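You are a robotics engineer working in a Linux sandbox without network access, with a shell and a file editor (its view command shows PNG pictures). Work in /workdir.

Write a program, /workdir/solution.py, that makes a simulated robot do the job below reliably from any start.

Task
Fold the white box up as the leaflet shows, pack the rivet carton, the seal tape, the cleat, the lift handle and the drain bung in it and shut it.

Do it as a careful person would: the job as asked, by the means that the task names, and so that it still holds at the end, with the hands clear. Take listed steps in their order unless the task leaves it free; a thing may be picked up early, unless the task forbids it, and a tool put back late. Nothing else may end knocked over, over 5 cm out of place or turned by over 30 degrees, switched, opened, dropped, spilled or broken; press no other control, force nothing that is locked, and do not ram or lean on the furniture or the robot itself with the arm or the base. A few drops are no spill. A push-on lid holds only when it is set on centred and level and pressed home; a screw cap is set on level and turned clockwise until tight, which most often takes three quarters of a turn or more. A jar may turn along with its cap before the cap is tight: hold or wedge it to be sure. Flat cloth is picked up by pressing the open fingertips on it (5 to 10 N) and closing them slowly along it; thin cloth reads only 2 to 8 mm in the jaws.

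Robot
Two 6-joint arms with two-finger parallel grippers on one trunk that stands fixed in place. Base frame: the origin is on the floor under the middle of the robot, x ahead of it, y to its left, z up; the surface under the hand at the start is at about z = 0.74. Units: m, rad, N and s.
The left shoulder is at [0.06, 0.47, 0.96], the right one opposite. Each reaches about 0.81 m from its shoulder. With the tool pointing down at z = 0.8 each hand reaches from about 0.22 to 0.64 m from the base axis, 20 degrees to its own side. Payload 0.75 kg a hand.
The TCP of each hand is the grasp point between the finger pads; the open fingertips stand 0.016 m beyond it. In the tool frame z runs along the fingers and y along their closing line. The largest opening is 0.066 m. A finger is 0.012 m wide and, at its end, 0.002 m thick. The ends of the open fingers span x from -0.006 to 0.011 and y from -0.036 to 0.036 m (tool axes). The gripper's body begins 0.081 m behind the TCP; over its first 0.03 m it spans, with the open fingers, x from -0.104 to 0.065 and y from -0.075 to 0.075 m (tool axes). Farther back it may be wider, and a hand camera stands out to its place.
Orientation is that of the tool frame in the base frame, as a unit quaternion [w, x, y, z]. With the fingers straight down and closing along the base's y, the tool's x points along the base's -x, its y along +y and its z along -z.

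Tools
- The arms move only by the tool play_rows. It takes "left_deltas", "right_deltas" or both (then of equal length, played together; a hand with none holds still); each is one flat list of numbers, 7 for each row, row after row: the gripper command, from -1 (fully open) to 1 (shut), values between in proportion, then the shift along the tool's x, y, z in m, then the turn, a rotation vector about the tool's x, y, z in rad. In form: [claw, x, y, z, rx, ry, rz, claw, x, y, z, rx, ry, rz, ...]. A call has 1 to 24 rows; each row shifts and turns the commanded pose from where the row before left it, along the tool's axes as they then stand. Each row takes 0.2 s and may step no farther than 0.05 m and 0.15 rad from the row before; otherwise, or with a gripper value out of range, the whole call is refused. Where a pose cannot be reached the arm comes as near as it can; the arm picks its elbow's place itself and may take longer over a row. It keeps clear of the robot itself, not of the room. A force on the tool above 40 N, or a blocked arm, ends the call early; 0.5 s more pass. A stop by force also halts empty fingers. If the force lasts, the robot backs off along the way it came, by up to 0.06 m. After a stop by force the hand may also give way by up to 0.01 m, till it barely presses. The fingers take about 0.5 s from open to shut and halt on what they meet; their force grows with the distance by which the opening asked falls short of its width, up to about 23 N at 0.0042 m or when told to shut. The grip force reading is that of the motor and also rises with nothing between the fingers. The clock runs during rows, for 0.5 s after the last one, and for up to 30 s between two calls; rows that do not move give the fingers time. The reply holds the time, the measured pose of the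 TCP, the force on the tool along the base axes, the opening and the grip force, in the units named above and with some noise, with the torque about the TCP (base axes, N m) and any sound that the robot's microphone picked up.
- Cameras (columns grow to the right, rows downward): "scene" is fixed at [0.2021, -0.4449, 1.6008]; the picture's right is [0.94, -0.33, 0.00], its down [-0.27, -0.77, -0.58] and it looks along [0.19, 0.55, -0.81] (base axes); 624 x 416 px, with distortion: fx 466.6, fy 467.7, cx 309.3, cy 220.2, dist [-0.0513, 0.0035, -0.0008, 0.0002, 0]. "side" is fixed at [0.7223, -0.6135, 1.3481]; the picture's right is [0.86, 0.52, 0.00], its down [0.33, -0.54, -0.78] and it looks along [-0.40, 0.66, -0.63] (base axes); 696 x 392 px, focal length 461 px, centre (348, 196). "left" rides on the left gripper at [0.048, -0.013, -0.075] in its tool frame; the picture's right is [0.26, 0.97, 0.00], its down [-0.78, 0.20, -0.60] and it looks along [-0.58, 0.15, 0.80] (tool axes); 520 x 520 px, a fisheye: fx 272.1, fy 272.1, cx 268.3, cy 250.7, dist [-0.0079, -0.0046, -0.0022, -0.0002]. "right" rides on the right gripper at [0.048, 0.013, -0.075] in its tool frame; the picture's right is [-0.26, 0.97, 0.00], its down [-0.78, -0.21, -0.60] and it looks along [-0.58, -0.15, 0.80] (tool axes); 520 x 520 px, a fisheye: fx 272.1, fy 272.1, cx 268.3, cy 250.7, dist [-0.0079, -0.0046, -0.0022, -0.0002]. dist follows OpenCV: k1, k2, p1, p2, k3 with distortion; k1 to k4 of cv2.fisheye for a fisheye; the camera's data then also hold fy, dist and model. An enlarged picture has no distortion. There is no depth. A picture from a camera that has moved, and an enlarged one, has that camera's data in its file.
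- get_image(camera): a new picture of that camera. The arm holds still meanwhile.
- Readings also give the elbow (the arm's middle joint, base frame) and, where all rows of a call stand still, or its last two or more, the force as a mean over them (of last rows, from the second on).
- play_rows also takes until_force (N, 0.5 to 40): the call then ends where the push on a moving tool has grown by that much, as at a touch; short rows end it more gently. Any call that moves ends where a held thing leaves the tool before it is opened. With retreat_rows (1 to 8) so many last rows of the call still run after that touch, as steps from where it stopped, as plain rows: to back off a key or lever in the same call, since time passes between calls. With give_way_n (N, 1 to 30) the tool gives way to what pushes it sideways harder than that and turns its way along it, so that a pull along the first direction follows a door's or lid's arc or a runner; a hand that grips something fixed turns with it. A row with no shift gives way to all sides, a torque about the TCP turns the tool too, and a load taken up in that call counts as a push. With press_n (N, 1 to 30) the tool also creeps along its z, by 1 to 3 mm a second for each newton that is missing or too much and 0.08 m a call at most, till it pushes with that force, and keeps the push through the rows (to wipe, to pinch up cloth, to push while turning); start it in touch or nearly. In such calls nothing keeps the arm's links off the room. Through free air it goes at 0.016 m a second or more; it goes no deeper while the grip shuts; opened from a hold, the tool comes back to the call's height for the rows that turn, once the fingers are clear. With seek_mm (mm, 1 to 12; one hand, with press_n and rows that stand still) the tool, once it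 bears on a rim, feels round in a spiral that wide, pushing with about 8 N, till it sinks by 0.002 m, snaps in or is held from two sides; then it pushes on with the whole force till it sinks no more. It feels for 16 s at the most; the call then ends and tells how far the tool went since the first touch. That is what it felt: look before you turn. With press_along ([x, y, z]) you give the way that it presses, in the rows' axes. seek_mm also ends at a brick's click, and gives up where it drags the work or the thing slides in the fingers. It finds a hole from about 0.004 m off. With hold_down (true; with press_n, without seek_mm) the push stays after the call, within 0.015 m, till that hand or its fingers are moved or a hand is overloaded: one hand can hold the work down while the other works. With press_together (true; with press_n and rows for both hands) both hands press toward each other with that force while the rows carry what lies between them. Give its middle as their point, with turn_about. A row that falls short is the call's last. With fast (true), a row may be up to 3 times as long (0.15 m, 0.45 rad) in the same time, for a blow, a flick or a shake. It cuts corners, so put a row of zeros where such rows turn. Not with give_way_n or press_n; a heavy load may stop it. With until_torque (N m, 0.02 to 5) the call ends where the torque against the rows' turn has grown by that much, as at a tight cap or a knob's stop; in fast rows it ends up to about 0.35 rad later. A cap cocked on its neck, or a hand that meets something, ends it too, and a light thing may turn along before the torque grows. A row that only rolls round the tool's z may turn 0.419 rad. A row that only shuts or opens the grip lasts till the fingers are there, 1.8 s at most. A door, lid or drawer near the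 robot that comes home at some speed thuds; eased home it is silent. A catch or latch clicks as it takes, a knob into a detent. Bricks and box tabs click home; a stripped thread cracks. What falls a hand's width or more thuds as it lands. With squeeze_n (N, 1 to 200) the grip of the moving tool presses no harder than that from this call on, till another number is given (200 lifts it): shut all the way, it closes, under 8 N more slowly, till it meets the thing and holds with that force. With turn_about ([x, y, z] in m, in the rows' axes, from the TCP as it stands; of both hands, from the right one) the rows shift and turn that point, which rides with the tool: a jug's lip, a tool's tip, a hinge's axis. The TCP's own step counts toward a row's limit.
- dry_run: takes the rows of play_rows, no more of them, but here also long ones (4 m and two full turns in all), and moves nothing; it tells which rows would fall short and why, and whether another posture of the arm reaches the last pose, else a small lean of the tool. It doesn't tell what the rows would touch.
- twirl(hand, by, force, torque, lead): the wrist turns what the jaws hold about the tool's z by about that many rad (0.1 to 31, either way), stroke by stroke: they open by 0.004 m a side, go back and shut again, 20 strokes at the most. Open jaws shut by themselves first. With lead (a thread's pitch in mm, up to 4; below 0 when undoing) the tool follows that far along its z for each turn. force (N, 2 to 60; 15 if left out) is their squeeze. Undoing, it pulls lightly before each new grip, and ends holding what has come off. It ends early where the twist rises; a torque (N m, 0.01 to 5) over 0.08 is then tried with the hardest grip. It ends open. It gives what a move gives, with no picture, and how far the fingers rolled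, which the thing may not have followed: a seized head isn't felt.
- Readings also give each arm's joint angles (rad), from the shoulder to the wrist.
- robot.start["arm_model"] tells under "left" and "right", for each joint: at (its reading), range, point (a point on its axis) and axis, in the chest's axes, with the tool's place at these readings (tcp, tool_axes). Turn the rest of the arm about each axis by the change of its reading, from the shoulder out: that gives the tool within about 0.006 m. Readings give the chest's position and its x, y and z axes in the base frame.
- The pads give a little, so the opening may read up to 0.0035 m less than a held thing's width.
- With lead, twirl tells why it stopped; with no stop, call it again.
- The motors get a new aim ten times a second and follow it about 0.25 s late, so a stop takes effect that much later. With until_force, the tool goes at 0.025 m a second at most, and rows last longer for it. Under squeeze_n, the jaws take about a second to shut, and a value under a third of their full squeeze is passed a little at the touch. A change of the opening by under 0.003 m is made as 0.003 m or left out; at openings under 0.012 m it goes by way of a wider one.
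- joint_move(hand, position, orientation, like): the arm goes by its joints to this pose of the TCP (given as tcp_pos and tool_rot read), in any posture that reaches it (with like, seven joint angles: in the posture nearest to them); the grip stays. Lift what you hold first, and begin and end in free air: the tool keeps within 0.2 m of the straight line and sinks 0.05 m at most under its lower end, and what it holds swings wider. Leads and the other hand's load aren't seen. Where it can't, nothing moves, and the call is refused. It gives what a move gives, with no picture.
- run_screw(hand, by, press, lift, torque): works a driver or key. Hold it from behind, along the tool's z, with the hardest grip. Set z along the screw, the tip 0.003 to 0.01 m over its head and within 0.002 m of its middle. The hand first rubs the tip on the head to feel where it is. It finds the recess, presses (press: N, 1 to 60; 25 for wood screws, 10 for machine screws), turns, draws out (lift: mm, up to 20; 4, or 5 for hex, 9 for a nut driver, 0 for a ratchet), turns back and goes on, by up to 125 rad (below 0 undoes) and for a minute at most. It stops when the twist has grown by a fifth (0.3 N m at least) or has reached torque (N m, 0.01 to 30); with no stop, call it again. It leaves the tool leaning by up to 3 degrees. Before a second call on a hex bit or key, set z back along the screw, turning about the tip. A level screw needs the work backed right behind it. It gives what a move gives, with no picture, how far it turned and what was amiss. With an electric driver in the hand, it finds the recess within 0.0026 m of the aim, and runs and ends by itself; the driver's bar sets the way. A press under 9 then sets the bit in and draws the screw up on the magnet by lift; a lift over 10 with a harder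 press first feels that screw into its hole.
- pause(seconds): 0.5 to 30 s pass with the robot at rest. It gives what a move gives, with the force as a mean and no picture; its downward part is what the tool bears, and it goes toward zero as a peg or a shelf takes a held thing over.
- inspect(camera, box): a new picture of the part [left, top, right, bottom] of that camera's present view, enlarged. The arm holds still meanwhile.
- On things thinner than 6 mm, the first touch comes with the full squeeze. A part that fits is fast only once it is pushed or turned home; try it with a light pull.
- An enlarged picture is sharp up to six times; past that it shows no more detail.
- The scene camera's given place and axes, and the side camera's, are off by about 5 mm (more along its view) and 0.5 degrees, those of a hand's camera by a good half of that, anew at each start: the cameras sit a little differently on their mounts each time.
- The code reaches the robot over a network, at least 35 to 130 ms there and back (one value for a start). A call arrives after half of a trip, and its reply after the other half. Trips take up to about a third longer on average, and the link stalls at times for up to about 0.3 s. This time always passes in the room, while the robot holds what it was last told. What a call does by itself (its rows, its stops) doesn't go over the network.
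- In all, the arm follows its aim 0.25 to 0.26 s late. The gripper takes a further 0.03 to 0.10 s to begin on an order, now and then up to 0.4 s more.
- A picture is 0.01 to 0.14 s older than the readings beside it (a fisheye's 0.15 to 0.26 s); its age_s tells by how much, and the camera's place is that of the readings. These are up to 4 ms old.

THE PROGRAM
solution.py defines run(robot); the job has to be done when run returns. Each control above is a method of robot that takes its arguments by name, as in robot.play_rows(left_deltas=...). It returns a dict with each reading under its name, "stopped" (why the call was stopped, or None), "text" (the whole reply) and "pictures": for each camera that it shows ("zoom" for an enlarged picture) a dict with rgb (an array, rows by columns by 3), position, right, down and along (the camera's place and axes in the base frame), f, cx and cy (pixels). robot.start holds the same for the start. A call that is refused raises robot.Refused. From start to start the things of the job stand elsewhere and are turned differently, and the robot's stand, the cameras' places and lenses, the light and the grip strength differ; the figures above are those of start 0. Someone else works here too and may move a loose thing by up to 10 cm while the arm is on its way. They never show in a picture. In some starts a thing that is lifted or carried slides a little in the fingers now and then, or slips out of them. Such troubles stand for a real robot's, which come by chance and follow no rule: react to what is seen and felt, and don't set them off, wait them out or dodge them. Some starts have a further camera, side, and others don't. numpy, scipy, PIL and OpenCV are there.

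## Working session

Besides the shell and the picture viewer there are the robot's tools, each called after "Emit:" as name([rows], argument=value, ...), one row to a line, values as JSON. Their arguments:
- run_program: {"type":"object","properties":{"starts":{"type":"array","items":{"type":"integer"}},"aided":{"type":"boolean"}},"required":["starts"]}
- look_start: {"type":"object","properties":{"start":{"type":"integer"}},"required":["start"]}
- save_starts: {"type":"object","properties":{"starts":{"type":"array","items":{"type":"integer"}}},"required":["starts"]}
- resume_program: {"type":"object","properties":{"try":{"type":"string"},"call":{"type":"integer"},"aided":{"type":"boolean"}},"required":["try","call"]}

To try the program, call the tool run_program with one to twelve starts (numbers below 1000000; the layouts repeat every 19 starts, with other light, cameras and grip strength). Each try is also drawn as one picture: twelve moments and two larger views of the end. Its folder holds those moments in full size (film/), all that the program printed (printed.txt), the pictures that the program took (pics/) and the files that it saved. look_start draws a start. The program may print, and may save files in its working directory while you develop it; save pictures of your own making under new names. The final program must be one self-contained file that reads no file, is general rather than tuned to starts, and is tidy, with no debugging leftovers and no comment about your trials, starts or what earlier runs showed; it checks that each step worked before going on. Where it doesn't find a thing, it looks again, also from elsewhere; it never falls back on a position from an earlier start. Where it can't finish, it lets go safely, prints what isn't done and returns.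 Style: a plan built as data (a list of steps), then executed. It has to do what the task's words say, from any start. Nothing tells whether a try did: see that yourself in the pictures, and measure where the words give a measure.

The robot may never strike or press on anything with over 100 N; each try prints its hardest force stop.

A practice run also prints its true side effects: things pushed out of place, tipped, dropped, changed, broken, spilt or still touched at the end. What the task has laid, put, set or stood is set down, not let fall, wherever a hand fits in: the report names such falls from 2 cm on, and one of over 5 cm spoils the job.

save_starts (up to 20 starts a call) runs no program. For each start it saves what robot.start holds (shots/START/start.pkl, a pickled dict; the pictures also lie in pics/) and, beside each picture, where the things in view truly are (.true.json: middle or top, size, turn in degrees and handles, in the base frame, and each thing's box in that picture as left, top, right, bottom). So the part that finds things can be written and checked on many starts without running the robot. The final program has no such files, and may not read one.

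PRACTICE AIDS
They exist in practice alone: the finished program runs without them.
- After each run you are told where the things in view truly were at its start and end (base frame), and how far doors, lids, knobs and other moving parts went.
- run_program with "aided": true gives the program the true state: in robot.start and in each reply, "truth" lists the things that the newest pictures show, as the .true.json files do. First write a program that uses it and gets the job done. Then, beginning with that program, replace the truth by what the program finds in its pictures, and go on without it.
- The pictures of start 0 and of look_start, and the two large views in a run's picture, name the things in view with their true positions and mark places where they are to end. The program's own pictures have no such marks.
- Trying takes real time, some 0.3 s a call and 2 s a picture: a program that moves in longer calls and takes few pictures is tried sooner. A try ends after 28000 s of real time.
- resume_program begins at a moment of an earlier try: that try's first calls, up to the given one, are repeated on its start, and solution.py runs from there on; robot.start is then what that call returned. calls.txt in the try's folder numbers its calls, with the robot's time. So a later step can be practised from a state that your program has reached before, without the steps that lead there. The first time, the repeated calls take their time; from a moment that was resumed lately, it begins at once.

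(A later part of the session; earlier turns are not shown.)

View /workdir/pics/a.png

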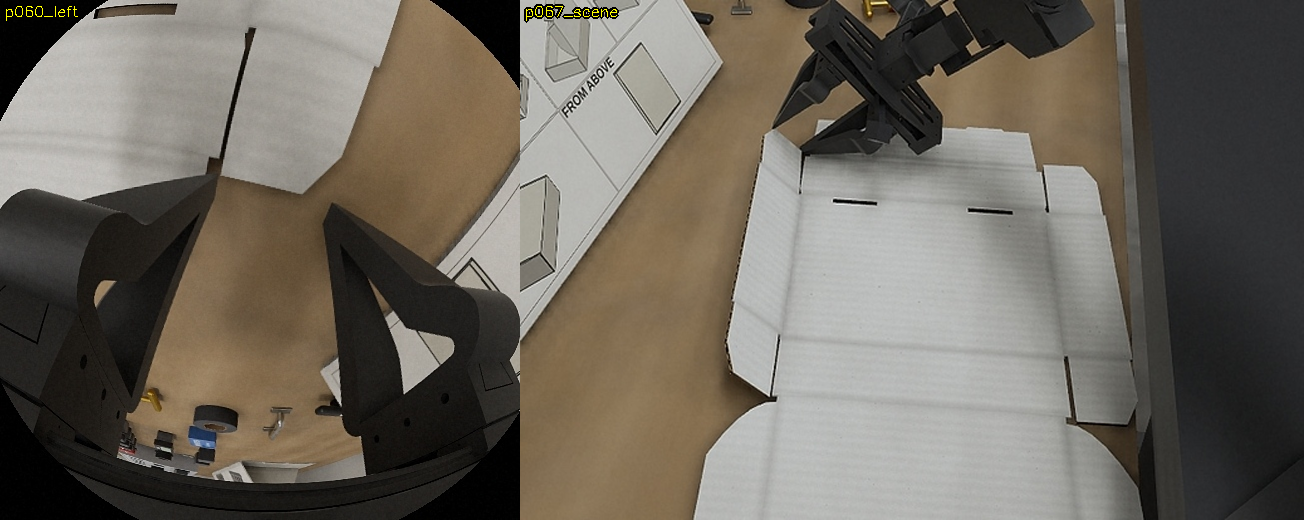

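View /workdir/start0/pics/000_scene.png

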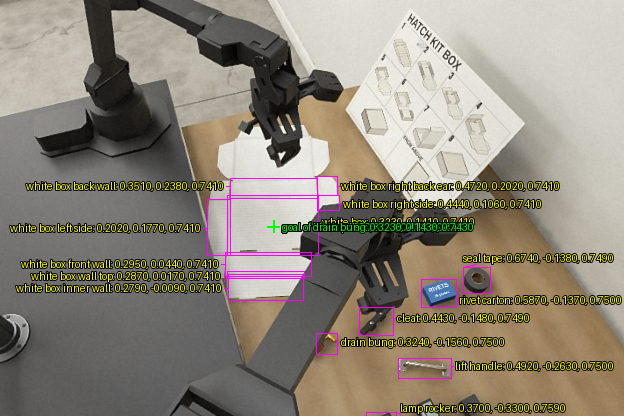

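```bash
cd /workdir && bash dev/o.sh; cat runs/021_start8/out.txt; cat dev/e9.py; ls runs pics
```

```text
runs/022_start8
place 1 [310. 180.  14.]
place 3 [315. 187.  14.]
place 3 [325. 199.   6.]
64 down | l [ 126.8 -135.9    0.6] e[ 0.6 -1.4  0.6] F[0.4 1.5 3.7] g43.5
65 shut | l [ 126.3 -135.6    0.5] e[ 2.6 -1.1  0.5] F[ 8.2 -8.9 -1.7] g34.0
    pic 67 box off [ 0 -7  3] 3 tilt 1 far=19 ffe=2 front=-2
  !! call 68 ['stopped in row 1 (left hand): the held thing left the tool; the commanded pose is now the measured one'] stopped in row 1 (left hand): the held thing left the tool; the comman
  ?? call 14 (-9, 'left joints', 0)
0.8033503293991089 ['scene', 'side', 'left', 'left', 'left', 'left', 'left', 'left', 'right', 'right', 'right', 'right', 'right', 'right'] [409.5  67.8] -6.892374998406693
[0.4 0.6 2.3] [-0.3  0.1  1.7]
== snap 29 surveyed t=45.6
place (np.float64(0.0029020612532224487), array([ 0.4,  0.2, -0.2]))
  ?? call 31 (-3, 'right joints', 14)
  ?? call 32 (-5, 'right joints', 0)
  ?? call 33 (-3, 'right joints', 0)
place (np.float64(0.004606214376102131), array([ 0.4,  0.2, -0.2]))
place (np.float64(0.004816814932775793), array([ 0.4,  0.2, -0.2]))
65 down | l [ 127.1 -135.7    0.7] e[ 0.9 -1.2  0.7] F[-3.1  3.5  5.1] g44.5
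66 shut | l [ 124.3 -134.6    1. ] e[ 0.6 -0.1  1. ] F[ 8.6 -5.  -1.5] g33.7
  !! call 67 ['left hand out of reach, approached as far as the arm can: row 8 (row 8: joint 6 at its end (1 is at the shoulder); short by 0.004 m and 0.087 rad)', 'stopped in row 9 (left hand): the held thing left the tool; the commanded pose is now the measured one'] stopped in row 9 (left hand): the held thing left the tool; the commanded pose is now the measured one
Traceback (most recent call last):
  File "solution.py", line 1070, in run
    try: experiment(JOB)
         ~~~~~~~~~~^^^^^
  File "solution.py", line 1113, in experiment
    for s in (1,-1): j.raise_side(s); snap('side')
                     ~~~~~~~~~~~~^^^
  File "solution.py", line 977, in raise_side
    rig.move(speed=0.06, left=[ear_pinch(self.box, s, a, True) for a in range(10, 51, 10)])
    ~~~~~~~~^^^^^^^^^^^^^^^^^^^^^^^^^^^^^^^^^^^^^^^^^^^^^^^^^^^^^^^^^^^^^^^^^^^^^^^^^^^^^^^
  File "solution.py", line 1105, in move_checked
    return _move(self, speed, rest, trims, squeeze, **paths)
  File "solution.py", line 731, in move
    raise Trouble(self.reply["stopped"] or "a hand could not reach")
<run_path>.Trouble: stopped in row 9 (left hand): the held thing left the tool; the commanded pose is now the measured one

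== snap 67 end t=98.0
def experiment(j):
    rig=j.rig; R=rz(j.box.yaw)
    def stick(a,v=-55,out=0):
        c,s=np.cos(np.radians(a)),np.sin(np.radians(a)); ln=np.interp(a,[20,90],[10,0]); z=lean(ln,0)
        if a<111:
            r=np.interp(a,[20,60,111],[45,42,47])+out
            p=np.array([-101.5-r*c-1.5*s,v,1.5+r*s])+11*z-4*lean(90+ln,0)
        else: p=np.array([-101.5-36*c-1.5*s-2,v,1.5+36*s-1.5*c])
        return j.at(*p,z,x=level(-90),gap=0)
    a0=19
    g=rig.goal['right'].but([0,0,.07])
    rig.move(right=[g,g.but(r=R@aim(-UP,x=level(180))),g.but(r=R@aim(-UP,x=level(-90))),stick(a0,out=10).but([0,0,.04])])
    for top,hold in ((90,0),(90,0),(90,10),(130,0),(175,0),(175,10)):
        rig.move(speed=.06,right=[stick(a0,out=10)]+[stick(a) for a in np.linspace(a0,top,8)],rest=2); show(top,'right')
        if hold: rig.robot.pause(seconds=hold)
        peek(-100,-60,.15)
        rig.move(speed=.08,right=[stick(a,out=6).but(R@[-.004,0,.002]) for a in np.linspace(top,top*.4,6)]); peek(-100,-60,.15)
        a0=true_angle('left side')
        if a0<25: break
    rig.move(speed=.2,left=rig.goal['left'].but([0,0,.1],push=(0,0,0)),right=rig.goal['right'].but([0,0,.1])); peek()
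pics:
a.png
all_a.png
all_b.png
b.png

runs:
002_start2
003_start2
004_start13
005_start6
005_start8
007_start8
008_start8
009_start8
010_start25
010_start4
011_start8
012_start8
013_start8
014_start8
015_start8
016_start8
017_start8
018_start8
019_start8
020_start8
021_start8
022_start8
```

```bash
cd /workdir && cat > /tmp/p.py <<'EOF'
exec(open('dev/ed.py').read())
put('moves','''
def swung(box, name, goal, degrees):
    """The goal carried round a panel's crease."""
    _, points, axes = box.frames()
    pivot, turn = points[INDEX[name]], rotm(axes[INDEX[name]] * np.radians(degrees))
    return goal.but(p=pivot + turn @ (goal.p - pivot), r=turn @ goal.r)


def ear_pinch(box, s, v, shut):
    """The jaws across the end of a flat front ear, one finger in the slit beside it."""
    return at(box, (s * (123.7 if shut else 126), v, 1.2), lean(14, -90), 90 * s, 30 if shut else 44)
''')
put('job','''
    def raise_side(self, s):
        rig, name = self.rig, SIDES[s]

        def hold(box):
            return pin(box, -10, -100, 38, 80, 14)

        def roll(box, angles):
            return [swung(box, name, ear_pinch(box, s, -133, True), a) for a in angles]

        self.slide(lambda box: [{"left": roll(box, (0, 25, 48))},
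                                {"left": [side_push(box, s, 19, 10), side_push(box, s, 175)], "right": hold(box)}])
        self.park("right")
        self.go("left", ear_pinch(self.box, s, -135.5, False), 0.014)
        rig.move(rest=1, left=rig.goal["left"])
        self.watch(["left"])
        rig.move(left=ear_pinch(self.box, s, -135.5, False).but(UP * 0.008))
        rig.settle("left", 0.0007, (1, 1, 0))
        rig.move(speed=0.03, left=[ear_pinch(self.box, s, v, False).but(push=-UP) for v in (-135, -131)])
        show("down", "left")
        rig.slide["left"] *= 0
        rig.move(rest=2, left=ear_pinch(self.box, s, -132, True))
        show("shut", "left")
        rig.move(speed=0.06, left=roll(self.box, (8, 18, 28, 38, 48)))
        peek()
        rig.move(speed=0.06, rest=1, left=roll(self.box, (38, 28)) + [roll(self.box, [22])[0].but(gap=0.046)])
        self.box[name] = 21
        self.go("left", side_push(self.box, s, 21, 12), 0.04)
        self.press(right=hold(self.box))
        self.watch(["scene", "left"], loose=[name])
        compare(); snap("rolled")
        start = self.box[name]
        rig.move(speed=0.07, left=[side_push(self.box, s, start, 12)]
                 + [side_push(self.box, s, a) for a in np.linspace(start, 178, 12)])
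        show("over"), peek()
        rig.move(speed=0.1, left=[side_push(self.box, s, a, 4) for a in np.linspace(160, 86, 5)]
                 + [side_push(self.box, s, 60, 10)])
        self.box[name] = 85
        rig.move(rest=1, left=rig.goal["left"].but(UP * 0.05))
        self.watch(["scene", "left"], loose=[name], play=20, reaches=(24, 18, 12, 9, 6, 4, 3, 2, 2))
        compare()
''')
ed('job','''        for _ in range(3):
            goal = self.best_place(paths)
            step = difference(goal.t, self.box.t)
            if np.linalg.norm(step * [1, 1, 1, 0, 0, 0.15]) < 0.004:''','''        goal = self.best_place(paths)
        for _ in range(3):
            step = difference(goal.t, self.box.t)
            if np.linalg.norm(step * [1, 1, 1, 0, 0, 0.15]) < 0.012:''')
EOF
python3 /tmp/p.py && python3 dev/mk.py e10 021 29
```

```text
(no output)
```

Emit:
resume_program(try="021_start8", call=29, aided=true)

```text
start 8: the program ran to its end; ended at 91 s after 38 calls; force stops 0; side effects: kit box roll is still touched; picture: runs/023_start8/film.png
truly, at the start (base frame, m): white box middle [0.414, 0.066, 0.741], turned -7.0 degrees; rivet carton middle [0.511, -0.313, 0.75], turned 100.0 degrees; white box inside top [0.415, 0.068, 0.743], turned -7.0 degrees; seal tape middle [0.511, -0.202, 0.749], turned 89.0 degrees; cleat middle [0.635, -0.118, 0.749], turned 175.0 degrees; lift handle middle [0.582, -0.198, 0.75], turned 102.0 degrees; drain bung middle [0.419, -0.19, 0.75], turned 17.0 degrees; lamp rocker middle [0.37, -0.38, 0.759], turned -87.0 degrees; voltmeter middle [0.455, -0.395, 0.754], turned -86.0 degrees; lamp rocker middle [0.37, -0.436, 0.759], turned -94.0 degrees; cube relay middle [0.53, -0.405, 0.758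], turned -85.0 degrees; power outlet barrel middle [0.455, -0.47, 0.76], turned -90.0 degrees; lamp rocker middle [0.37, -0.492, 0.759], turned -88.0 degrees; white box left side middle [0.289, 0.081, 0.741], turned to 0.0 degrees (shut 90.0, open 0.0); cube relay middle [0.53, -0.471, 0.758], turned -93.0 degrees; white box left front ear middle [0.277, -0.021, 0.741], turned to -0.0 degrees (shut 90.0, open 0.0)
truly, at the end (base frame, m): white box middle [0.346, 0.134, 0.742], turned 13.0 degrees; rivet carton middle [0.511, -0.313, 0.75], turned 100.0 degrees; white box inside top [0.345, 0.136, 0.743], turned 13.0 degrees; seal tape middle [0.511, -0.202, 0.749], turned 89.0 degrees; cleat middle [0.635, -0.118, 0.749], turned 175.0 degrees; lift handle middle [0.582, -0.198, 0.75], turned 102.0 degrees; drain bung middle [0.419, -0.19, 0.75], turned 17.0 degrees; white box right front ear middle [0.491, 0.062, 0.742], turned to 0.0 degrees (shut 90.0, open 0.0); white box wall top middle [0.374, 0.008, 0.741], turned to -0.0 degrees (shut 90.0, open 0.0); white box inner wall middle [0.38, -0.019, 0.742], turned to 0.0 degrees (shut 90.0, open 0.0); white box front wall middle [0.368, 0.035, 0.742], turned to -0.0 degrees (shut 90.0, open 0.0); white box right side middle [0.469, 0.162, 0.742], turned to 0.0 degrees (shut 90.0, open 0.0); white box right back ear middle [0.446, 0.26, 0.742], turned to 0.0 degrees (shut 90.0, open 0.0); white box left front ear middle [0.245, 0.006, 0.742], turned to 0.0 degrees (shut 90.0, open 0.0); leaflet middle [0.69, 0.139, 0.873], turned -98.0 degrees; white box back wall middle [0.323, 0.233, 0.742], turned to 0.0 degrees (shut 90.0, open 0.0)
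truly, parts that move: white box left side turns from 90 (shut) to 0 (open) degrees: 0 at the start, 0 to 0 on the way, 0 at the end; white box left front ear turns from 90 (shut) to 0 (open) degrees: -0 at the start, -0 to -0 on the way, 0 at the end; white box inner wall turns from 90 (shut) to 0 (open) degrees: -0 at the start, -0 to -0 on the way, 0 at the end; white box left lid wing turns from 90 (shut) to 0 (open) degrees: 0 at the start, 0 to 0 on the way, 0 at the end; white box wall top turns from 90 (shut) to 0 (open) degrees: -0 at the start, -0 to -0 on the way, -0 at the end; white box lid flap turns from 90 (shut) to 0 (open) degrees: 0 at the start, 0 to 0 on the way, 0 at the end; white box back wall turns from 90 (shut) to 0 (open) degrees: -0 at the start, -0 to -0 on the way, 0 at the end; white box left back ear turns from 90 (shut) to 0 (open) degrees: 0 at the start, 0 to 0 on the way, 0 at the end
```

```bash
cd /workdir && bash dev/o.sh
```

```text
runs/023_start8
place 2 [335. 147.  10.]
65 down | l [ 124.1 -132.2    2. ] e[-1.9 -1.2  0.8] F[ 6.1 -9.4 -2.9] g44.5
66 shut | l [ 123.5 -130.6    2.3] e[-0.2  1.4  1.1] F[ 5.4 -5.9 -0.1] g35.4
  !! call 67 ['stopped in row 7 (left hand): the held thing left the tool; the commanded pose is now the measured one'] stopped in row 7 (left hand): the held thing left the tool; the comman
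  File "solution.py", line 990, in raise_side
    rig.move(speed=0.06, left=roll(self.box, (8, 18, 28, 38, 48)))
  File "solution.py", line 1117, in move_checked
    return _move(self, speed, rest, trims, squeeze, **paths)
  File "solution.py", line 734, in move
    raise Trouble(self.reply["stopped"] or "a hand could not reach")
<run_path>.Trouble: stopped in row 7 (left hand): the held thing left the tool; the commanded pose is now the measured one

== snap 67 end t=90.6
```

```bash
cd /workdir && ls runs/023_start8 runs/023_start8/film && tail -12 runs/023_start8/calls.txt | cut -c1-200 && Q=1 bash dev/o.sh 4 400
```

```text
runs/023_start8:
calls.txt
film
film.png
log.pkl
out.txt
p035_scene.jpg
p036_right.jpg
p037_left.jpg
p038_side.jpg
p044_scene.jpg
p045_right.jpg
p046_left.jpg
p047_side.jpg
p053_scene.jpg
p054_right.jpg
p055_left.jpg
p056_side.jpg
p060_left.jpg
pics
printed.txt
snap_67.pkl
solution.py

runs/023_start8/film:
00_42s.png
01_51s.png
02_51s.png
03_58s.png
04_63s.png
05_70s.png
06_70s.png
07_76s.png
08_82s.png
09_87s.png
10_87s.png
11_91s.png
56 75.9 s inspect
57 79.3 s play_rows
58 81.9 s play_rows
59 82.9 s play_rows
60 82.9 s get_image
61 83.7 s play_rows
62 84.5 s play_rows
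63 85.2 s play_rows
64 86.0 s play_rows
65 87.1 s play_rows
66 88.3 s play_rows
67 90.6 s play_rows
runs/023_start8
```

View /workdir/pics/a.png

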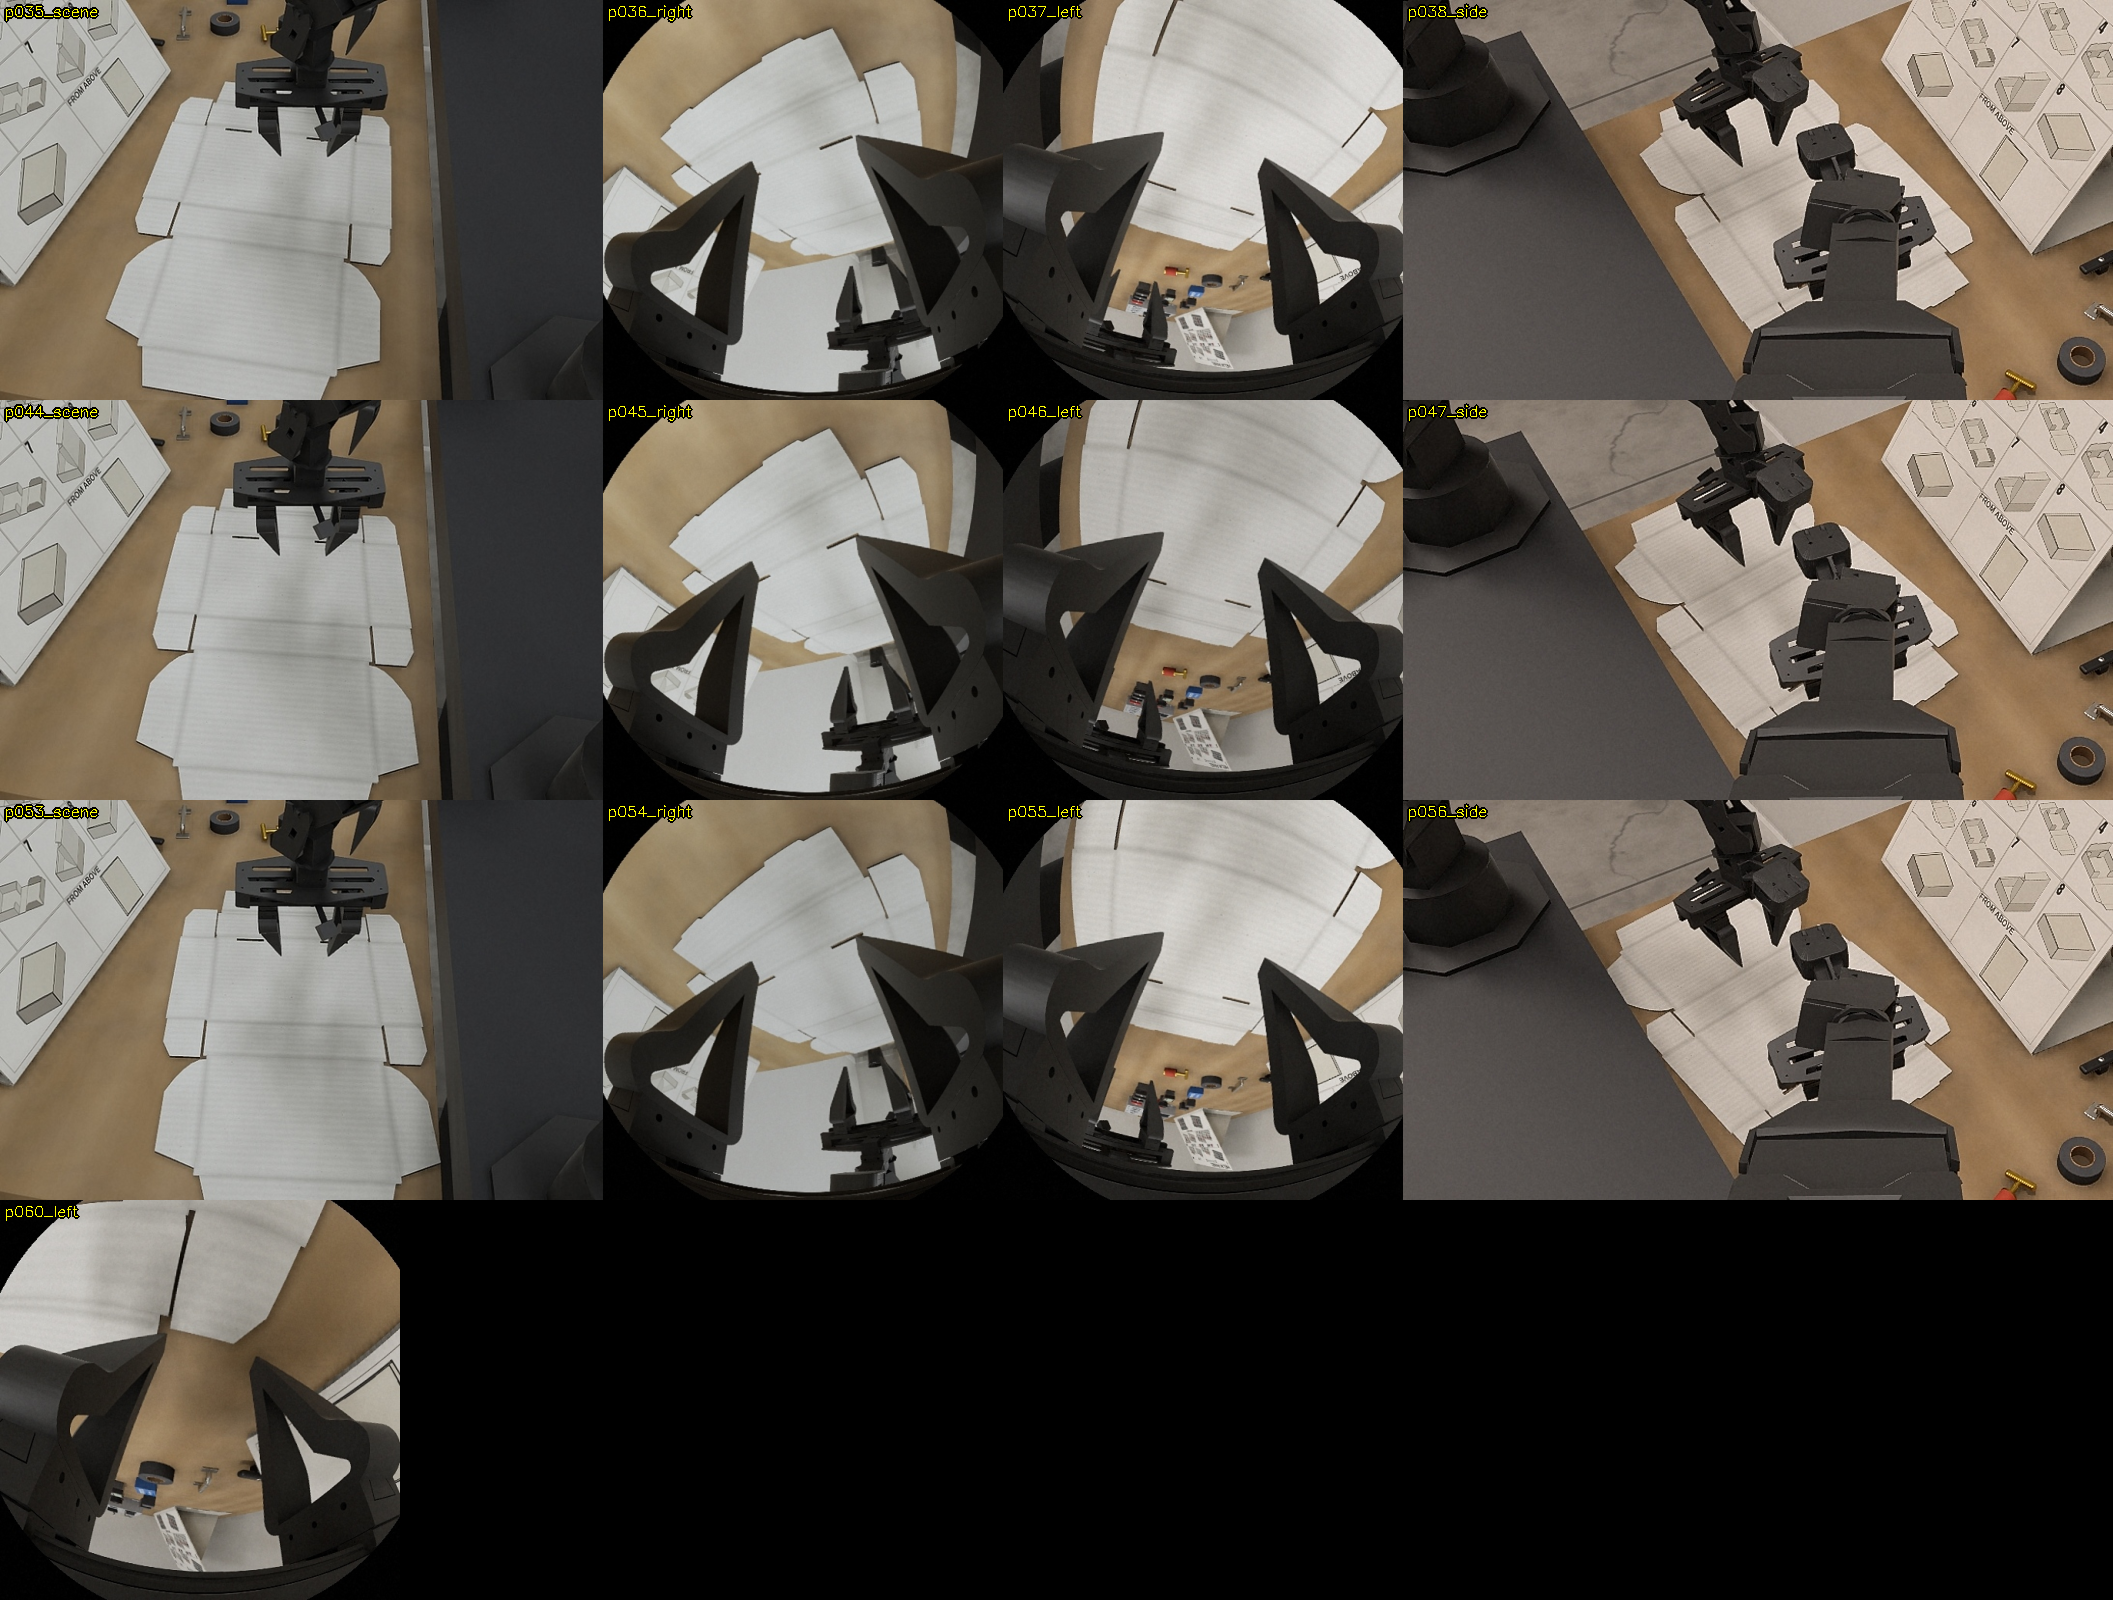

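```bash
cd /workdir && cat > /tmp/p.py <<'EOF'
exec(open('dev/ed.py').read())
put('moves','''
def ear_pinch(box, s, v, shut, camera):
    """The jaws across the end of a flat front ear, one finger in the slit beside it."""
    return at(box, (s * (123.7 if shut else 126), v, 0), -UP, camera, 30 if shut else 44)
''')
EOF
python3 /tmp/p.py; cat > dev/e11.py <<'EOF'
def experiment(j):
    rig=j.rig; s=-1; name='near'; h='right'
    j.press(left=pin(j.box,-40,60,30,-90,12))
    P=lambda v,shut: ear_pinch(j.box,s,v,shut,90)
    j.go(h,P(-135.5,False),.014); rig.move(rest=1,right=rig.goal[h]); j.watch([h])
    rig.move(right=P(-135.5,False).but(UP*.008)); rig.settle(h,.0007,(1,1,0))
    rig.move(speed=.03,right=[P(v,False).but(push=-3*UP) for v in (-135,-131.5)]); show('down',h)
    rig.slide[h]*=0
    rig.move(rest=2,right=P(-132.5,True).but(push=-3*UP)); show('shut',h); snap('pinched')
    roll=lambda A:[swung(j.box,name,P(-133,True),a) for a in A]
    for a in (15,30,48):
        rig.move(speed=.06,right=roll([a-8,a])); show(a,h); peek(-100,-80,.12)
    rig.move(speed=.06,rest=1,right=roll((38,28))+[roll([22])[0].but(gap=.046)])
    j.box[name]=20
    j.park('right'); j.go('left',side_push(j.box,s,21,12),.04)
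    j.press(right=pin(j.box,-10,-100,38,80,14))
    j.watch(['scene','left'],loose=[name]); compare(); snap('rolled')
    start=j.box[name]
    rig.move(speed=.07,left=[side_push(j.box,s,start,12)]+[side_push(j.box,s,a) for a in np.linspace(start,80,5)]); show(80); peek(-100,-20,.15)
    rig.move(speed=.07,left=[side_push(j.box,s,a) for a in np.linspace(90,150,5)]); show(150); peek(-100,-20,.15)
    rig.move(speed=.05,left=[side_push(j.box,s,a) for a in np.linspace(160,178,3)]); show(178); peek(-100,-20,.15)
    rig.move(speed=.08,left=[side_push(j.box,s,a,4) for a in np.linspace(160,86,5)]+[side_push(j.box,s,60,10)])
    j.box[name]=85
    rig.move(rest=1,left=rig.goal['left'].but(UP*.05))
    j.watch(['scene','left'],loose=[name],play=20,reaches=(24,18,12,9,6,4,3,2,2)); compare()
EOF
python3 dev/mk.py e11 021 29
```

```text
(no output)
```

Emit:
resume_program(try="021_start8", call=29, aided=true)

```text
start 8: the program ran to its end; ended at 99 s after 36 calls; force stops 0; side effects: kit box front is still touched; picture: runs/024_start8/film.png
truly, at the start (base frame, m): white box middle [0.414, 0.066, 0.741], turned -7.0 degrees; rivet carton middle [0.511, -0.313, 0.75], turned 100.0 degrees; white box inside top [0.415, 0.068, 0.743], turned -7.0 degrees; seal tape middle [0.511, -0.202, 0.749], turned 89.0 degrees; cleat middle [0.635, -0.118, 0.749], turned 175.0 degrees; lift handle middle [0.582, -0.198, 0.75], turned 102.0 degrees; drain bung middle [0.419, -0.19, 0.75], turned 17.0 degrees; lamp rocker middle [0.37, -0.38, 0.759], turned -87.0 degrees; voltmeter middle [0.455, -0.395, 0.754], turned -86.0 degrees; lamp rocker middle [0.37, -0.436, 0.759], turned -94.0 degrees; cube relay middle [0.53, -0.405, 0.758], turned -85.0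 degrees; power outlet barrel middle [0.455, -0.47, 0.76], turned -90.0 degrees; lamp rocker middle [0.37, -0.492, 0.759], turned -88.0 degrees; white box left side middle [0.289, 0.081, 0.741], turned to 0.0 degrees (shut 90.0, open 0.0); cube relay middle [0.53, -0.471, 0.758], turned -93.0 degrees; white box left front ear middle [0.277, -0.021, 0.741], turned to -0.0 degrees (shut 90.0, open 0.0)
truly, at the end (base frame, m): white box middle [0.417, 0.066, 0.742], turned -7.0 degrees; rivet carton middle [0.511, -0.313, 0.75], turned 100.0 degrees; white box inside top [0.417, 0.068, 0.743], turned -7.0 degrees; seal tape middle [0.511, -0.202, 0.749], turned 89.0 degrees; cleat middle [0.635, -0.118, 0.749], turned 175.0 degrees; lift handle middle [0.582, -0.198, 0.75], turned 102.0 degrees; drain bung middle [0.419, -0.19, 0.75], turned 17.0 degrees; white box front wall middle [0.405, -0.034, 0.741], turned to -0.0 degrees (shut 90.0, open 0.0); white box wall top middle [0.402, -0.062, 0.741], turned to 0.2 degrees (shut 90.0, open 0.0); white box inner wall middle [0.398, -0.089, 0.742], turned to -0.0 degrees (shut 90.0, open 0.0); white box left side middle [0.291, 0.081, 0.742], turned to 0.1 degrees (shut 90.0, open 0.0); white box left front ear middle [0.28, -0.021, 0.742], turned to -0.0 degrees (shut 90.0, open 0.0); white box right front ear middle [0.53, -0.05, 0.742], turned to 0.0 degrees (shut 90.0, open 0.0); white box left back ear middle [0.303, 0.181, 0.742], turned to 0.0 degrees (shut 90.0, open 0.0); white box back wall middle [0.429, 0.167, 0.742], turned to -0.0 degrees (shut 90.0, open 0.0); white box right side middle [0.542, 0.052, 0.742], turned to 0.0 degrees (shut 90.0, open 0.0)
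truly, parts that move: white box left side turns from 90 (shut) to 0 (open) degrees: 0 at the start, 0 to 0.1 on the way, 0.1 at the end; white box left front ear turns from 90 (shut) to 0 (open) degrees: -0 at the start, -0.1 to -0 on the way, -0 at the end; white box inner wall turns from 90 (shut) to 0 (open) degrees: -0 at the start, -0 to -0 on the way, -0 at the end; white box left lid wing turns from 90 (shut) to 0 (open) degrees: 0 at the start, 0 to 0 on the way, -0 at the end; white box wall top turns from 90 (shut) to 0 (open) degrees: -0 at the start, -0 to 0.2 on the way, 0.2 at the end; white box lid flap turns from 90 (shut) to 0 (open) degrees: 0 at the start, 0 to 0 on the way, 0 at the end; white box back wall turns from 90 (shut) to 0 (open) degrees: -0 at the start, -0 to -0 on the way, -0 at the end; white box left back ear turns from 90 (shut) to 0 (open) degrees: 0 at the start, 0 to 0 on the way, 0 at the end
```

```bash
cd /workdir && bash dev/o.sh
```

```text
runs/024_start8
  ?? call 40 (-2, 'right deck', 0)
40 down | r [-128.5 -136.4    2.3] e[-2.5 -4.9  2.3] F[ -2.6 -14.3  15.3] g43.9
41 shut | r [-124.9 -135.1    2.5] e[-1.2 -2.6  2.5] F[-0.8 -4.1  5.6] g29.9
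== snap 41 pinched t=63.6
42 15 | r [-124.  -133.4    6.8] e[-0.7 -0.4  1. ] F[-2.4 -6.3  3.9] g29.6
    pic 43 box off [ 5 -1  1] 0
44 30 | r [-122.8 -132.1   11.3] e[-1.3  0.9 -0. ] F[-3.9 -5.   1.8] g29.6
    pic 45 box off [ 5 -1  1] 0
46 48 | r [-118.6 -132.7   16.8] e[-1.1  0.3 -0.2] F[-3.8 -5.3  1.9] g29.6
    pic 47 box off [ 5 -1  1] 0
    seen 55 box off [ 5 -1  2] -0
== snap 55 rolled t=89.7
56 80 | l [-81.2  -9.1  36.5] e[0.  0.9 0.5] F[-5.4  4.5  0.7] g59.8 | r [ -15.  -101.9    6.5] e[-3.7  0.5  0.1] F[ -5.9 -10.1  22.5] g49.6
    pic 57 box off [ 5 -1  2] -0
58 150 | l [-39.8 -10.3  21. ] e[ 1.3 -0.3  0.2] F[-5.4  4.6  0.5] g59.8 | r [ -15.  -101.9    6.5] e[-3.7  0.5  0.1] F[-6.  -9.3 23.5] g49.6
    pic 59 box off [ 5 -1  2] -0
60 178 | l [-34.6 -10.    6.1] e[ 1.  -0.   1.1] F[-4.2  4.9  1.5] g59.8 | r [ -15.  -101.8    6.5] e[-3.7  0.6  0.1] F[-5.4 -9.8 21.8] g49.6
    pic 61 box off [ 5 -1  2] -0
    seen 65 box off [ 4 -2  2] -0(85)
== snap 65 end t=99.1
```

```bash
cd /workdir && cat > /tmp/p.py <<'EOF'
exec(open('dev/ed.py').read())
ed('e11','''    j.go(h,P(-135.5,False),.014); rig.move(rest=1,right=rig.goal[h]); j.watch([h])
    rig.move(right=P(-135.5,False).but(UP*.008)); rig.settle(h,.0007,(1,1,0))
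    rig.move(speed=.03,right=[P(v,False).but(push=-3*UP) for v in (-135,-131.5)]); show('down',h)
    rig.slide[h]*=0
    rig.move(rest=2,right=P(-132.5,True).but(push=-3*UP)); show('shut',h); snap('pinched')
''','''    Q=lambda u,v,z,push=(0,0,0),gap=50: at(j.box,(s*(u+gap/2),v,z),-UP,90,gap,np.array(push)*[s,1,1])
    j.go(h,Q(105,-144,0),.014); rig.move(rest=1,right=rig.goal[h]); j.watch([h])
    rig.move(speed=.03,right=[Q(105,-144,0),Q(102.3,-143,0,(-3,0,-2))]); show('edge',h)
    rig.move(speed=.02,right=[Q(102.8,-131.6,0,(-2,2,-2)),Q(102.8,-131.6,0,(-1,3,-2))]); show('in',h)
    rig.move(rest=2,right=P(-132,True).but(push=-2*UP)); show('shut',h); snap('pinched')
    if rig.gap(h)<.033: peek(-100,-130,.06); return
''','''    start=j.box[name]
''','''    start=j.box[name]
    if start<8: return
''')
EOF
python3 /tmp/p.py; python3 dev/mk.py e11 021 29
```

```text
(no output)
```

Emit:
resume_program(try="021_start8", call=29, aided=true)

```text
start 8: the program ran to its end; ended at 97 s after 32 calls; force stops 0; side effects: kit box front is still touched; picture: runs/025_start8/film.png
truly, at the start (base frame, m): white box middle [0.414, 0.066, 0.741], turned -7.0 degrees; rivet carton middle [0.511, -0.313, 0.75], turned 100.0 degrees; white box inside top [0.415, 0.068, 0.743], turned -7.0 degrees; seal tape middle [0.511, -0.202, 0.749], turned 89.0 degrees; cleat middle [0.635, -0.118, 0.749], turned 175.0 degrees; lift handle middle [0.582, -0.198, 0.75], turned 102.0 degrees; drain bung middle [0.419, -0.19, 0.75], turned 17.0 degrees; lamp rocker middle [0.37, -0.38, 0.759], turned -87.0 degrees; voltmeter middle [0.455, -0.395, 0.754], turned -86.0 degrees; lamp rocker middle [0.37, -0.436, 0.759], turned -94.0 degrees; cube relay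 middle [0.53, -0.405, 0.758], turned -85.0 degrees; power outlet barrel middle [0.455, -0.47, 0.76], turned -90.0 degrees; lamp rocker middle [0.37, -0.492, 0.759], turned -88.0 degrees; white box left side middle [0.289, 0.081, 0.741], turned to 0.0 degrees (shut 90.0, open 0.0); cube relay middle [0.53, -0.471, 0.758], turned -93.0 degrees; white box left front ear middle [0.277, -0.021, 0.741], turned to -0.0 degrees (shut 90.0, open 0.0)
truly, at the end (base frame, m): white box middle [0.416, 0.065, 0.742], turned -8.0 degrees; rivet carton middle [0.511, -0.313, 0.75], turned 100.0 degrees; white box inside top [0.417, 0.067, 0.743], turned -8.0 degrees; seal tape middle [0.511, -0.202, 0.749], turned 89.0 degrees; cleat middle [0.635, -0.118, 0.749], turned 175.0 degrees; lift handle middle [0.582, -0.198, 0.75], turned 102.0 degrees; drain bung middle [0.419, -0.19, 0.75], turned 17.0 degrees; white box front wall middle [0.402, -0.035, 0.741], turned to -0.0 degrees (shut 90.0, open 0.0); white box wall top middle [0.398, -0.063, 0.741], turned to 0.2 degrees (shut 90.0, open 0.0); white box inner wall middle [0.394, -0.09, 0.742], turned to 0.0 degrees (shut 90.0, open 0.0); white box left side middle [0.31, 0.081, 0.766], turned to 77.0 degrees (shut 90.0, open 0.0); white box left front ear middle [0.294, -0.021, 0.765], turned to -4.1 degrees (shut 90.0, open 0.0); white box left back ear middle [0.323, 0.18, 0.765], turned to -4.4 degrees (shut 90.0, open 0.0); white box right front ear middle [0.527, -0.054, 0.742], turned to 0.0 degrees (shut 90.0, open 0.0); white box right side middle [0.541, 0.047, 0.742], turned to 0.0 degrees (shut 90.0, open 0.0); white box back wall middle [0.431, 0.166, 0.742], turned to -0.0 degrees (shut 90.0, open 0.0)
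truly, parts that move: white box left side turns from 90 (shut) to 0 (open) degrees: 0 at the start, 0 to 144.9 on the way, 77 at the end; white box left front ear turns from 90 (shut) to 0 (open) degrees: -0 at the start, -15.4 to 2 on the way, -4.1 at the end; white box inner wall turns from 90 (shut) to 0 (open) degrees: -0 at the start, -0 to -0 on the way, 0 at the end; white box left lid wing turns from 90 (shut) to 0 (open) degrees: 0 at the start, 0 to 0 on the way, 0 at the end; white box wall top turns from 90 (shut) to 0 (open) degrees: -0 at the start, -0 to 0.2 on the way, 0.2 at the end; white box lid flap turns from 90 (shut) to 0 (open) degrees: 0 at the start, 0 to 0 on the way, 0 at the end; white box back wall turns from 90 (shut) to 0 (open) degrees: -0 at the start, -0 to -0 on the way, -0 at the end; white box left back ear turns from 90 (shut) to 0 (open) degrees: 0 at the start, -15.4 to 0 on the way, -4.4 at the end
```

```bash
cd /workdir && bash dev/o.sh
```

```text
runs/025_start8
  ?? call 35 (-7, 'right deck', 0)
35 edge | r [-130.4 -143.3   -0.5] e[-3.1 -0.3 -0.5] F[-4.7 -6.2  4.8] g49.3
  ?? call 36 (-3, 'right deck', 0)
36 in | r [-126.3 -135.6   -0.3] e[ 1.5 -4.  -0.3] F[ -2.8 -13.7  10.6] g49.6
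37 shut | r [-127.4 -134.    -0.3] e[-3.7 -2.  -0.3] F[-3.6 -6.7  7. ] g34.3
== snap 37 pinched t=61.9
38 15 | r [-126.6 -134.6    4.6] e[-3.3 -1.6 -1.2] F[-3.5 -7.1  2.7] g34.3
    pic 39 box off [ 4 -3  1] -1 near=15
40 30 | r [-124.9 -134.7   10.2] e[-3.4 -1.7 -1.1] F[-4.4 -6.5  3.1] g34.3
    pic 41 box off [ 4 -3  1] -1 near=29
42 48 | r [-120.1 -135.    16.7] e[-2.6 -2.  -0.3] F[-6.3 -7.9  3. ] g34.3
    pic 43 box off [ 4 -3  1] -1 near=46 nfe=2
    seen 51 box off [ 5 -2  2] 0 near=19(19)
== snap 51 rolled t=87.7
52 80 | l [-92.4 -11.2  33.5] e[-11.2  -1.2  -2.5] F[-8.1  4.6  2.5] g60.9 | r [  -7.9 -101.6    6.4] e[-0.1  0.  -0. ] F[-3.4 -7.3 19.4] g50.0
    pic 53 box off [ 6 -2  2] 0 near=65
54 150 | l [-46.2 -13.8  25.1] e[-5.1 -3.8  4.3] F[-10.2   6.8   9.2] g60.9 | r [  -7.8 -101.6    6.4] e[-0.  0. -0.] F[-2.6 -8.3 19.2] g50.0
    pic 55 box off [ 6 -2  1] 0 near=137 nfe=-2
56 178 | l [-41.9 -14.2  21.6] e[-6.3 -4.2 16.6] F[-12.6  12.6  25.8] g62.6 | r [  -7.6 -101.7    6.2] e[ 0.2 -0.  -0.2] F[-3.8 -6.5 18.6] g50.0
    pic 57 box off [ 6 -2  1] 0 nbe=-15 near=145 nfe=-15
    seen 61 box off [ 4 -2  2] 0 nbe=-4(-4) near=77(76) nfe=-4(-0)
== snap 61 end t=96.9
```

```bash
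cd /workdir
cat > dev/e12.py <<'EOF'
def experiment(j):
    rig=j.rig; s=-1; name='near'
    for hold in (0,15):
        j.go('left',side_push(j.box,s,70,10),.03)
        rig.move(speed=.07,left=[side_push(j.box,s,70,10)]+[side_push(j.box,s,a) for a in np.linspace(86,165,6)])
        if hold: rig.robot.pause(seconds=hold)
        show(hold,'left'); peek(-100,-20,.15)
        rig.move(speed=.08,left=[side_push(j.box,s,a,4) for a in np.linspace(140,86,4)]+[side_push(j.box,s,60,10)])
        rig.move(rest=1,left=rig.goal['left'].but(UP*.05))
        j.watch(['scene','left'],loose=[name]); compare()
    snap('side')
    for e in (1,-1): j.fold_ear(s,e); snap('ear')
EOF
python3 dev/mk.py e12 025 61
```

```text
(no output)
```

Emit:
resume_program(try="025_start8", call=61, aided=true)

```text
start 8: the program ran to its end; ended at 143 s after 26 calls; force stops 1, the hardest at 47 N; side effects: kit box left back ear is still touched; picture: runs/026_start8/film.png
truly, at the start (base frame, m): white box middle [0.414, 0.066, 0.741], turned -7.0 degrees; rivet carton middle [0.511, -0.313, 0.75], turned 100.0 degrees; white box inside top [0.415, 0.068, 0.743], turned -7.0 degrees; seal tape middle [0.511, -0.202, 0.749], turned 89.0 degrees; cleat middle [0.635, -0.118, 0.749], turned 175.0 degrees; lift handle middle [0.582, -0.198, 0.75], turned 102.0 degrees; drain bung middle [0.419, -0.19, 0.75], turned 17.0 degrees; lamp rocker middle [0.37, -0.38, 0.759], turned -87.0 degrees; voltmeter middle [0.455, -0.395, 0.754], turned -86.0 degrees; lamp rocker middle [0.37, -0.436, 0.759], turned -94.0 degrees; cube relay middle [0.53, -0.405, 0.758], turned -85.0 degrees; power outlet barrel middle [0.455, -0.47, 0.76], turned -90.0 degrees; lamp rocker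 middle [0.37, -0.492, 0.759], turned -88.0 degrees; white box left side middle [0.289, 0.081, 0.741], turned to 0.0 degrees (shut 90.0, open 0.0); cube relay middle [0.53, -0.471, 0.758], turned -93.0 degrees; white box left front ear middle [0.277, -0.021, 0.741], turned to -0.0 degrees (shut 90.0, open 0.0)
truly, at the end (base frame, m): white box middle [0.4, 0.008, 0.754], turned -23.0 degrees; rivet carton middle [0.511, -0.313, 0.75], turned 100.0 degrees; white box inside top [0.401, 0.01, 0.756], turned -23.0 degrees; seal tape middle [0.511, -0.202, 0.749], turned 89.0 degrees; cleat middle [0.635, -0.118, 0.749], turned 175.0 degrees; lift handle middle [0.582, -0.198, 0.75], turned 102.0 degrees; drain bung middle [0.421, -0.201, 0.75], turned 5.0 degrees; white box left back ear middle [0.362, 0.118, 0.79], turned to 51.1 degrees (shut 90.0, open 0.0); white box wall top middle [0.35, -0.11, 0.741], turned to 1.5 degrees (shut 90.0, open 0.0); white box front wall middle [0.361, -0.084, 0.742], turned to 7.2 degrees (shut 90.0, open 0.0); white box inner wall middle [0.339, -0.135, 0.742], turned to 0.8 degrees (shut 90.0, open 0.0); white box right front ear middle [0.476, -0.134, 0.742], turned to 7.0 degrees (shut 90.0, open 0.0); white box left side middle [0.307, 0.044, 0.778], turned to 95.1 degrees (shut 90.0, open 0.0); white box back wall middle [0.439, 0.101, 0.766], turned to -7.5 degrees (shut 90.0, open 0.0); white box left lid wing middle [0.371, 0.237, 0.767], turned to 0.2 degrees (shut 90.0, open 0.0); white box right side middle [0.516, -0.041, 0.754], turned to 0.3 degrees (shut 90.0, open 0.0)
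truly, parts that move: white box left side turns from 90 (shut) to 0 (open) degrees: 0 at the start, 0 to 152.9 on the way, 95.1 at the end; white box left front ear turns from 90 (shut) to 0 (open) degrees: -0 at the start, -46.7 to 2 on the way, -26.9 at the end; white box inner wall turns from 90 (shut) to 0 (open) degrees: -0 at the start, -0 to 1.9 on the way, 0.8 at the end; white box left lid wing turns from 90 (shut) to 0 (open) degrees: 0 at the start, 0 to 0.2 on the way, 0.2 at the end; white box wall top turns from 90 (shut) to 0 (open) degrees: -0 at the start, -0 to 7.6 on the way, 1.5 at the end; white box lid flap turns from 90 (shut) to 0 (open) degrees: 0 at the start, 0 to 0 on the way, 0 at the end; white box back wall turns from 90 (shut) to 0 (open) degrees: -0 at the start, -7.5 to -0 on the way, -7.5 at the end; white box left back ear turns from 90 (shut) to 0 (open) degrees: 0 at the start, -47.2 to 51.6 on the way, 51.1 at the end
```

```bash
cd /workdir && bash dev/o.sh
```

```text
runs/026_start8
63 0 | l [-43.3 -11.8  23.8] e[-6.2 -1.8 11.5] F[-15.   13.4  19.7] g62.2
    pic 64 box off [ 4 -2  1] 0 nbe=-8 near=142 nfe=-8
    seen 68 box off [ 4 -2  2] 0 nbe=-4(-5) near=79(78) nfe=-4(-0)
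71 15 | l [-42.7 -12.4  24.3] e[-5.6 -2.4 12. ] F[-13.1  10.4  20.1] g62.2
    pic 72 box off [ 5 -2  1] 0 nbe=-47 near=153 nfe=-47
    seen 76 box off [ 5 -2  2] 0 nbe=-23(-5) near=91(79) nfe=-22(-0)
== snap 76 side t=127.1
80 near back ear | l [-87.7  92.4  24.6] e[19.5 43.4 -3.4] F[-6.8 27.3 11.6] g0.0 | r [ -2.5 -94.7   6.2] e[ 7.5 -4.7 -0.2] F[ -2.9 -14.4  22. ] g50.0
    pic 81 box off [  7 -10   3] 2 tilt 1 back=-6 lid=4 nbe=12 near=120 nfe=-22
    seen 84 box off [ 8 -6 23] -0 tilt 17 back=-4(5) ffe=16(-1) front=17(-2) nbe=13(78) near=114(53) nfe=-27(-0)
== snap 84 ear t=137.5
  !! call 87 ['stopped in row 6 (left hand): the force on the tool passed its limit at 47 N (the readings are from after the stop); the commanded pose is now the measured one'] stopped in ro
  File "solution.py", line 757, in travel
    self.move(speed=0.2, squeeze=squeeze, **{hand: best[1]})
  File "solution.py", line 1117, in move_checked
    return _move(self, speed, rest, trims, squeeze, **paths)
  File "solution.py", line 734, in move
    raise Trouble(self.reply["stopped"] or "a hand could not reach")
<run_path>.Trouble: stopped in row 6 (left hand): the force on the tool passed its limit at 47 N (the readings are from after the stop); the commanded pose is now the measured one

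== snap 87 end t=142.6
```

```bash
cd /workdir && cat > /tmp/a.py <<'EOF'
exec(open('dev/off.py').read())
for run in ('023','022','021'):
  L=pickle.load(open(f'runs/{run}_start8/log.pkl','rb')); print(run)
  for e in L:
    if e['kind']=='pic' and e['name']=='scene' and e['n']>29:
        t=[t for t in e['truth'] if t['name']=='white box'][0]; R=rz(np.radians(t['yaw'])); c=np.array(t['centre'])
        print(e['n'],t['centre'],t['yaw'],[((e['tips'][h][:3,3]-c)@R*1000).round() for h in HANDS])
EOF
python3 /tmp/a.py
```

```text
023
35 [0.38, 0.131, 0.742] 1.0 [array([-47.,  66.,  94.]), array([ -60., -151.,   91.])]
44 [0.362, 0.14, 0.742] 6.0 [array([-22.,  58.,  94.]), array([ -59., -153.,   92.])]
53 [0.352, 0.143, 0.742] 8.0 [array([-13.,  56.,  93.]), array([ -57., -154.,   91.])]Traceback (most recent call last):
  File "/tmp/a.py", line 3, in <module>
    L=pickle.load(open(f'runs/{run}_start8/log.pkl','rb')); print(run)
                  ~~~~^^^^^^^^^^^^^^^^^^^^^^^^^^^^^^^^^^^
FileNotFoundError: [Errno 2] No such file or directory: 'runs/022_start8/log.pkl'
```

```bash
cd /workdir
cat > dev/e13.py <<'EOF'
def experiment(j):
    rig=j.rig
    def true():
        rig.look('scene',j.box.t[:3,3],.1); t=[t for t in rig.robot.truth if t['name']=='white box'][0]
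        return np.array([*t['centre'][:2],np.radians(t['yaw'])])
    for h,tilt,head,force in (('right',30,70,6),('left',30,-70,6),('left',0,-70,6),('left',30,-70,14)):
        j.park(OTHER[h]); P=lambda b: pin(b,0,0 if h=='right' else 40,tilt,head,force,64)
        j.press(**{h:P(j.box)}); p=np.array([*j.box.t[:2,3],j.box.yaw]); t0=t=true(); p0=p.copy()
        for d in ((-.04,0,0),(0,.04,0),(0,0,.17),(.04,-.04,-.17)):
            rig.move(speed=.06,**{h:[P(Box(*(p+k*np.array(d)))) for k in (.25,.5,.75,1)]}); p=p+d; n=true()
            print(h,tilt,force,np.array(d)*[1000,1000,57.3],(n-t)*[1000,1000,57.3],rig.miss(h)*1000); t=n
        j.box=Box(*(p0+t-t0))
EOF
python3 dev/mk.py e13 021 29
```

```text
(no output)
```

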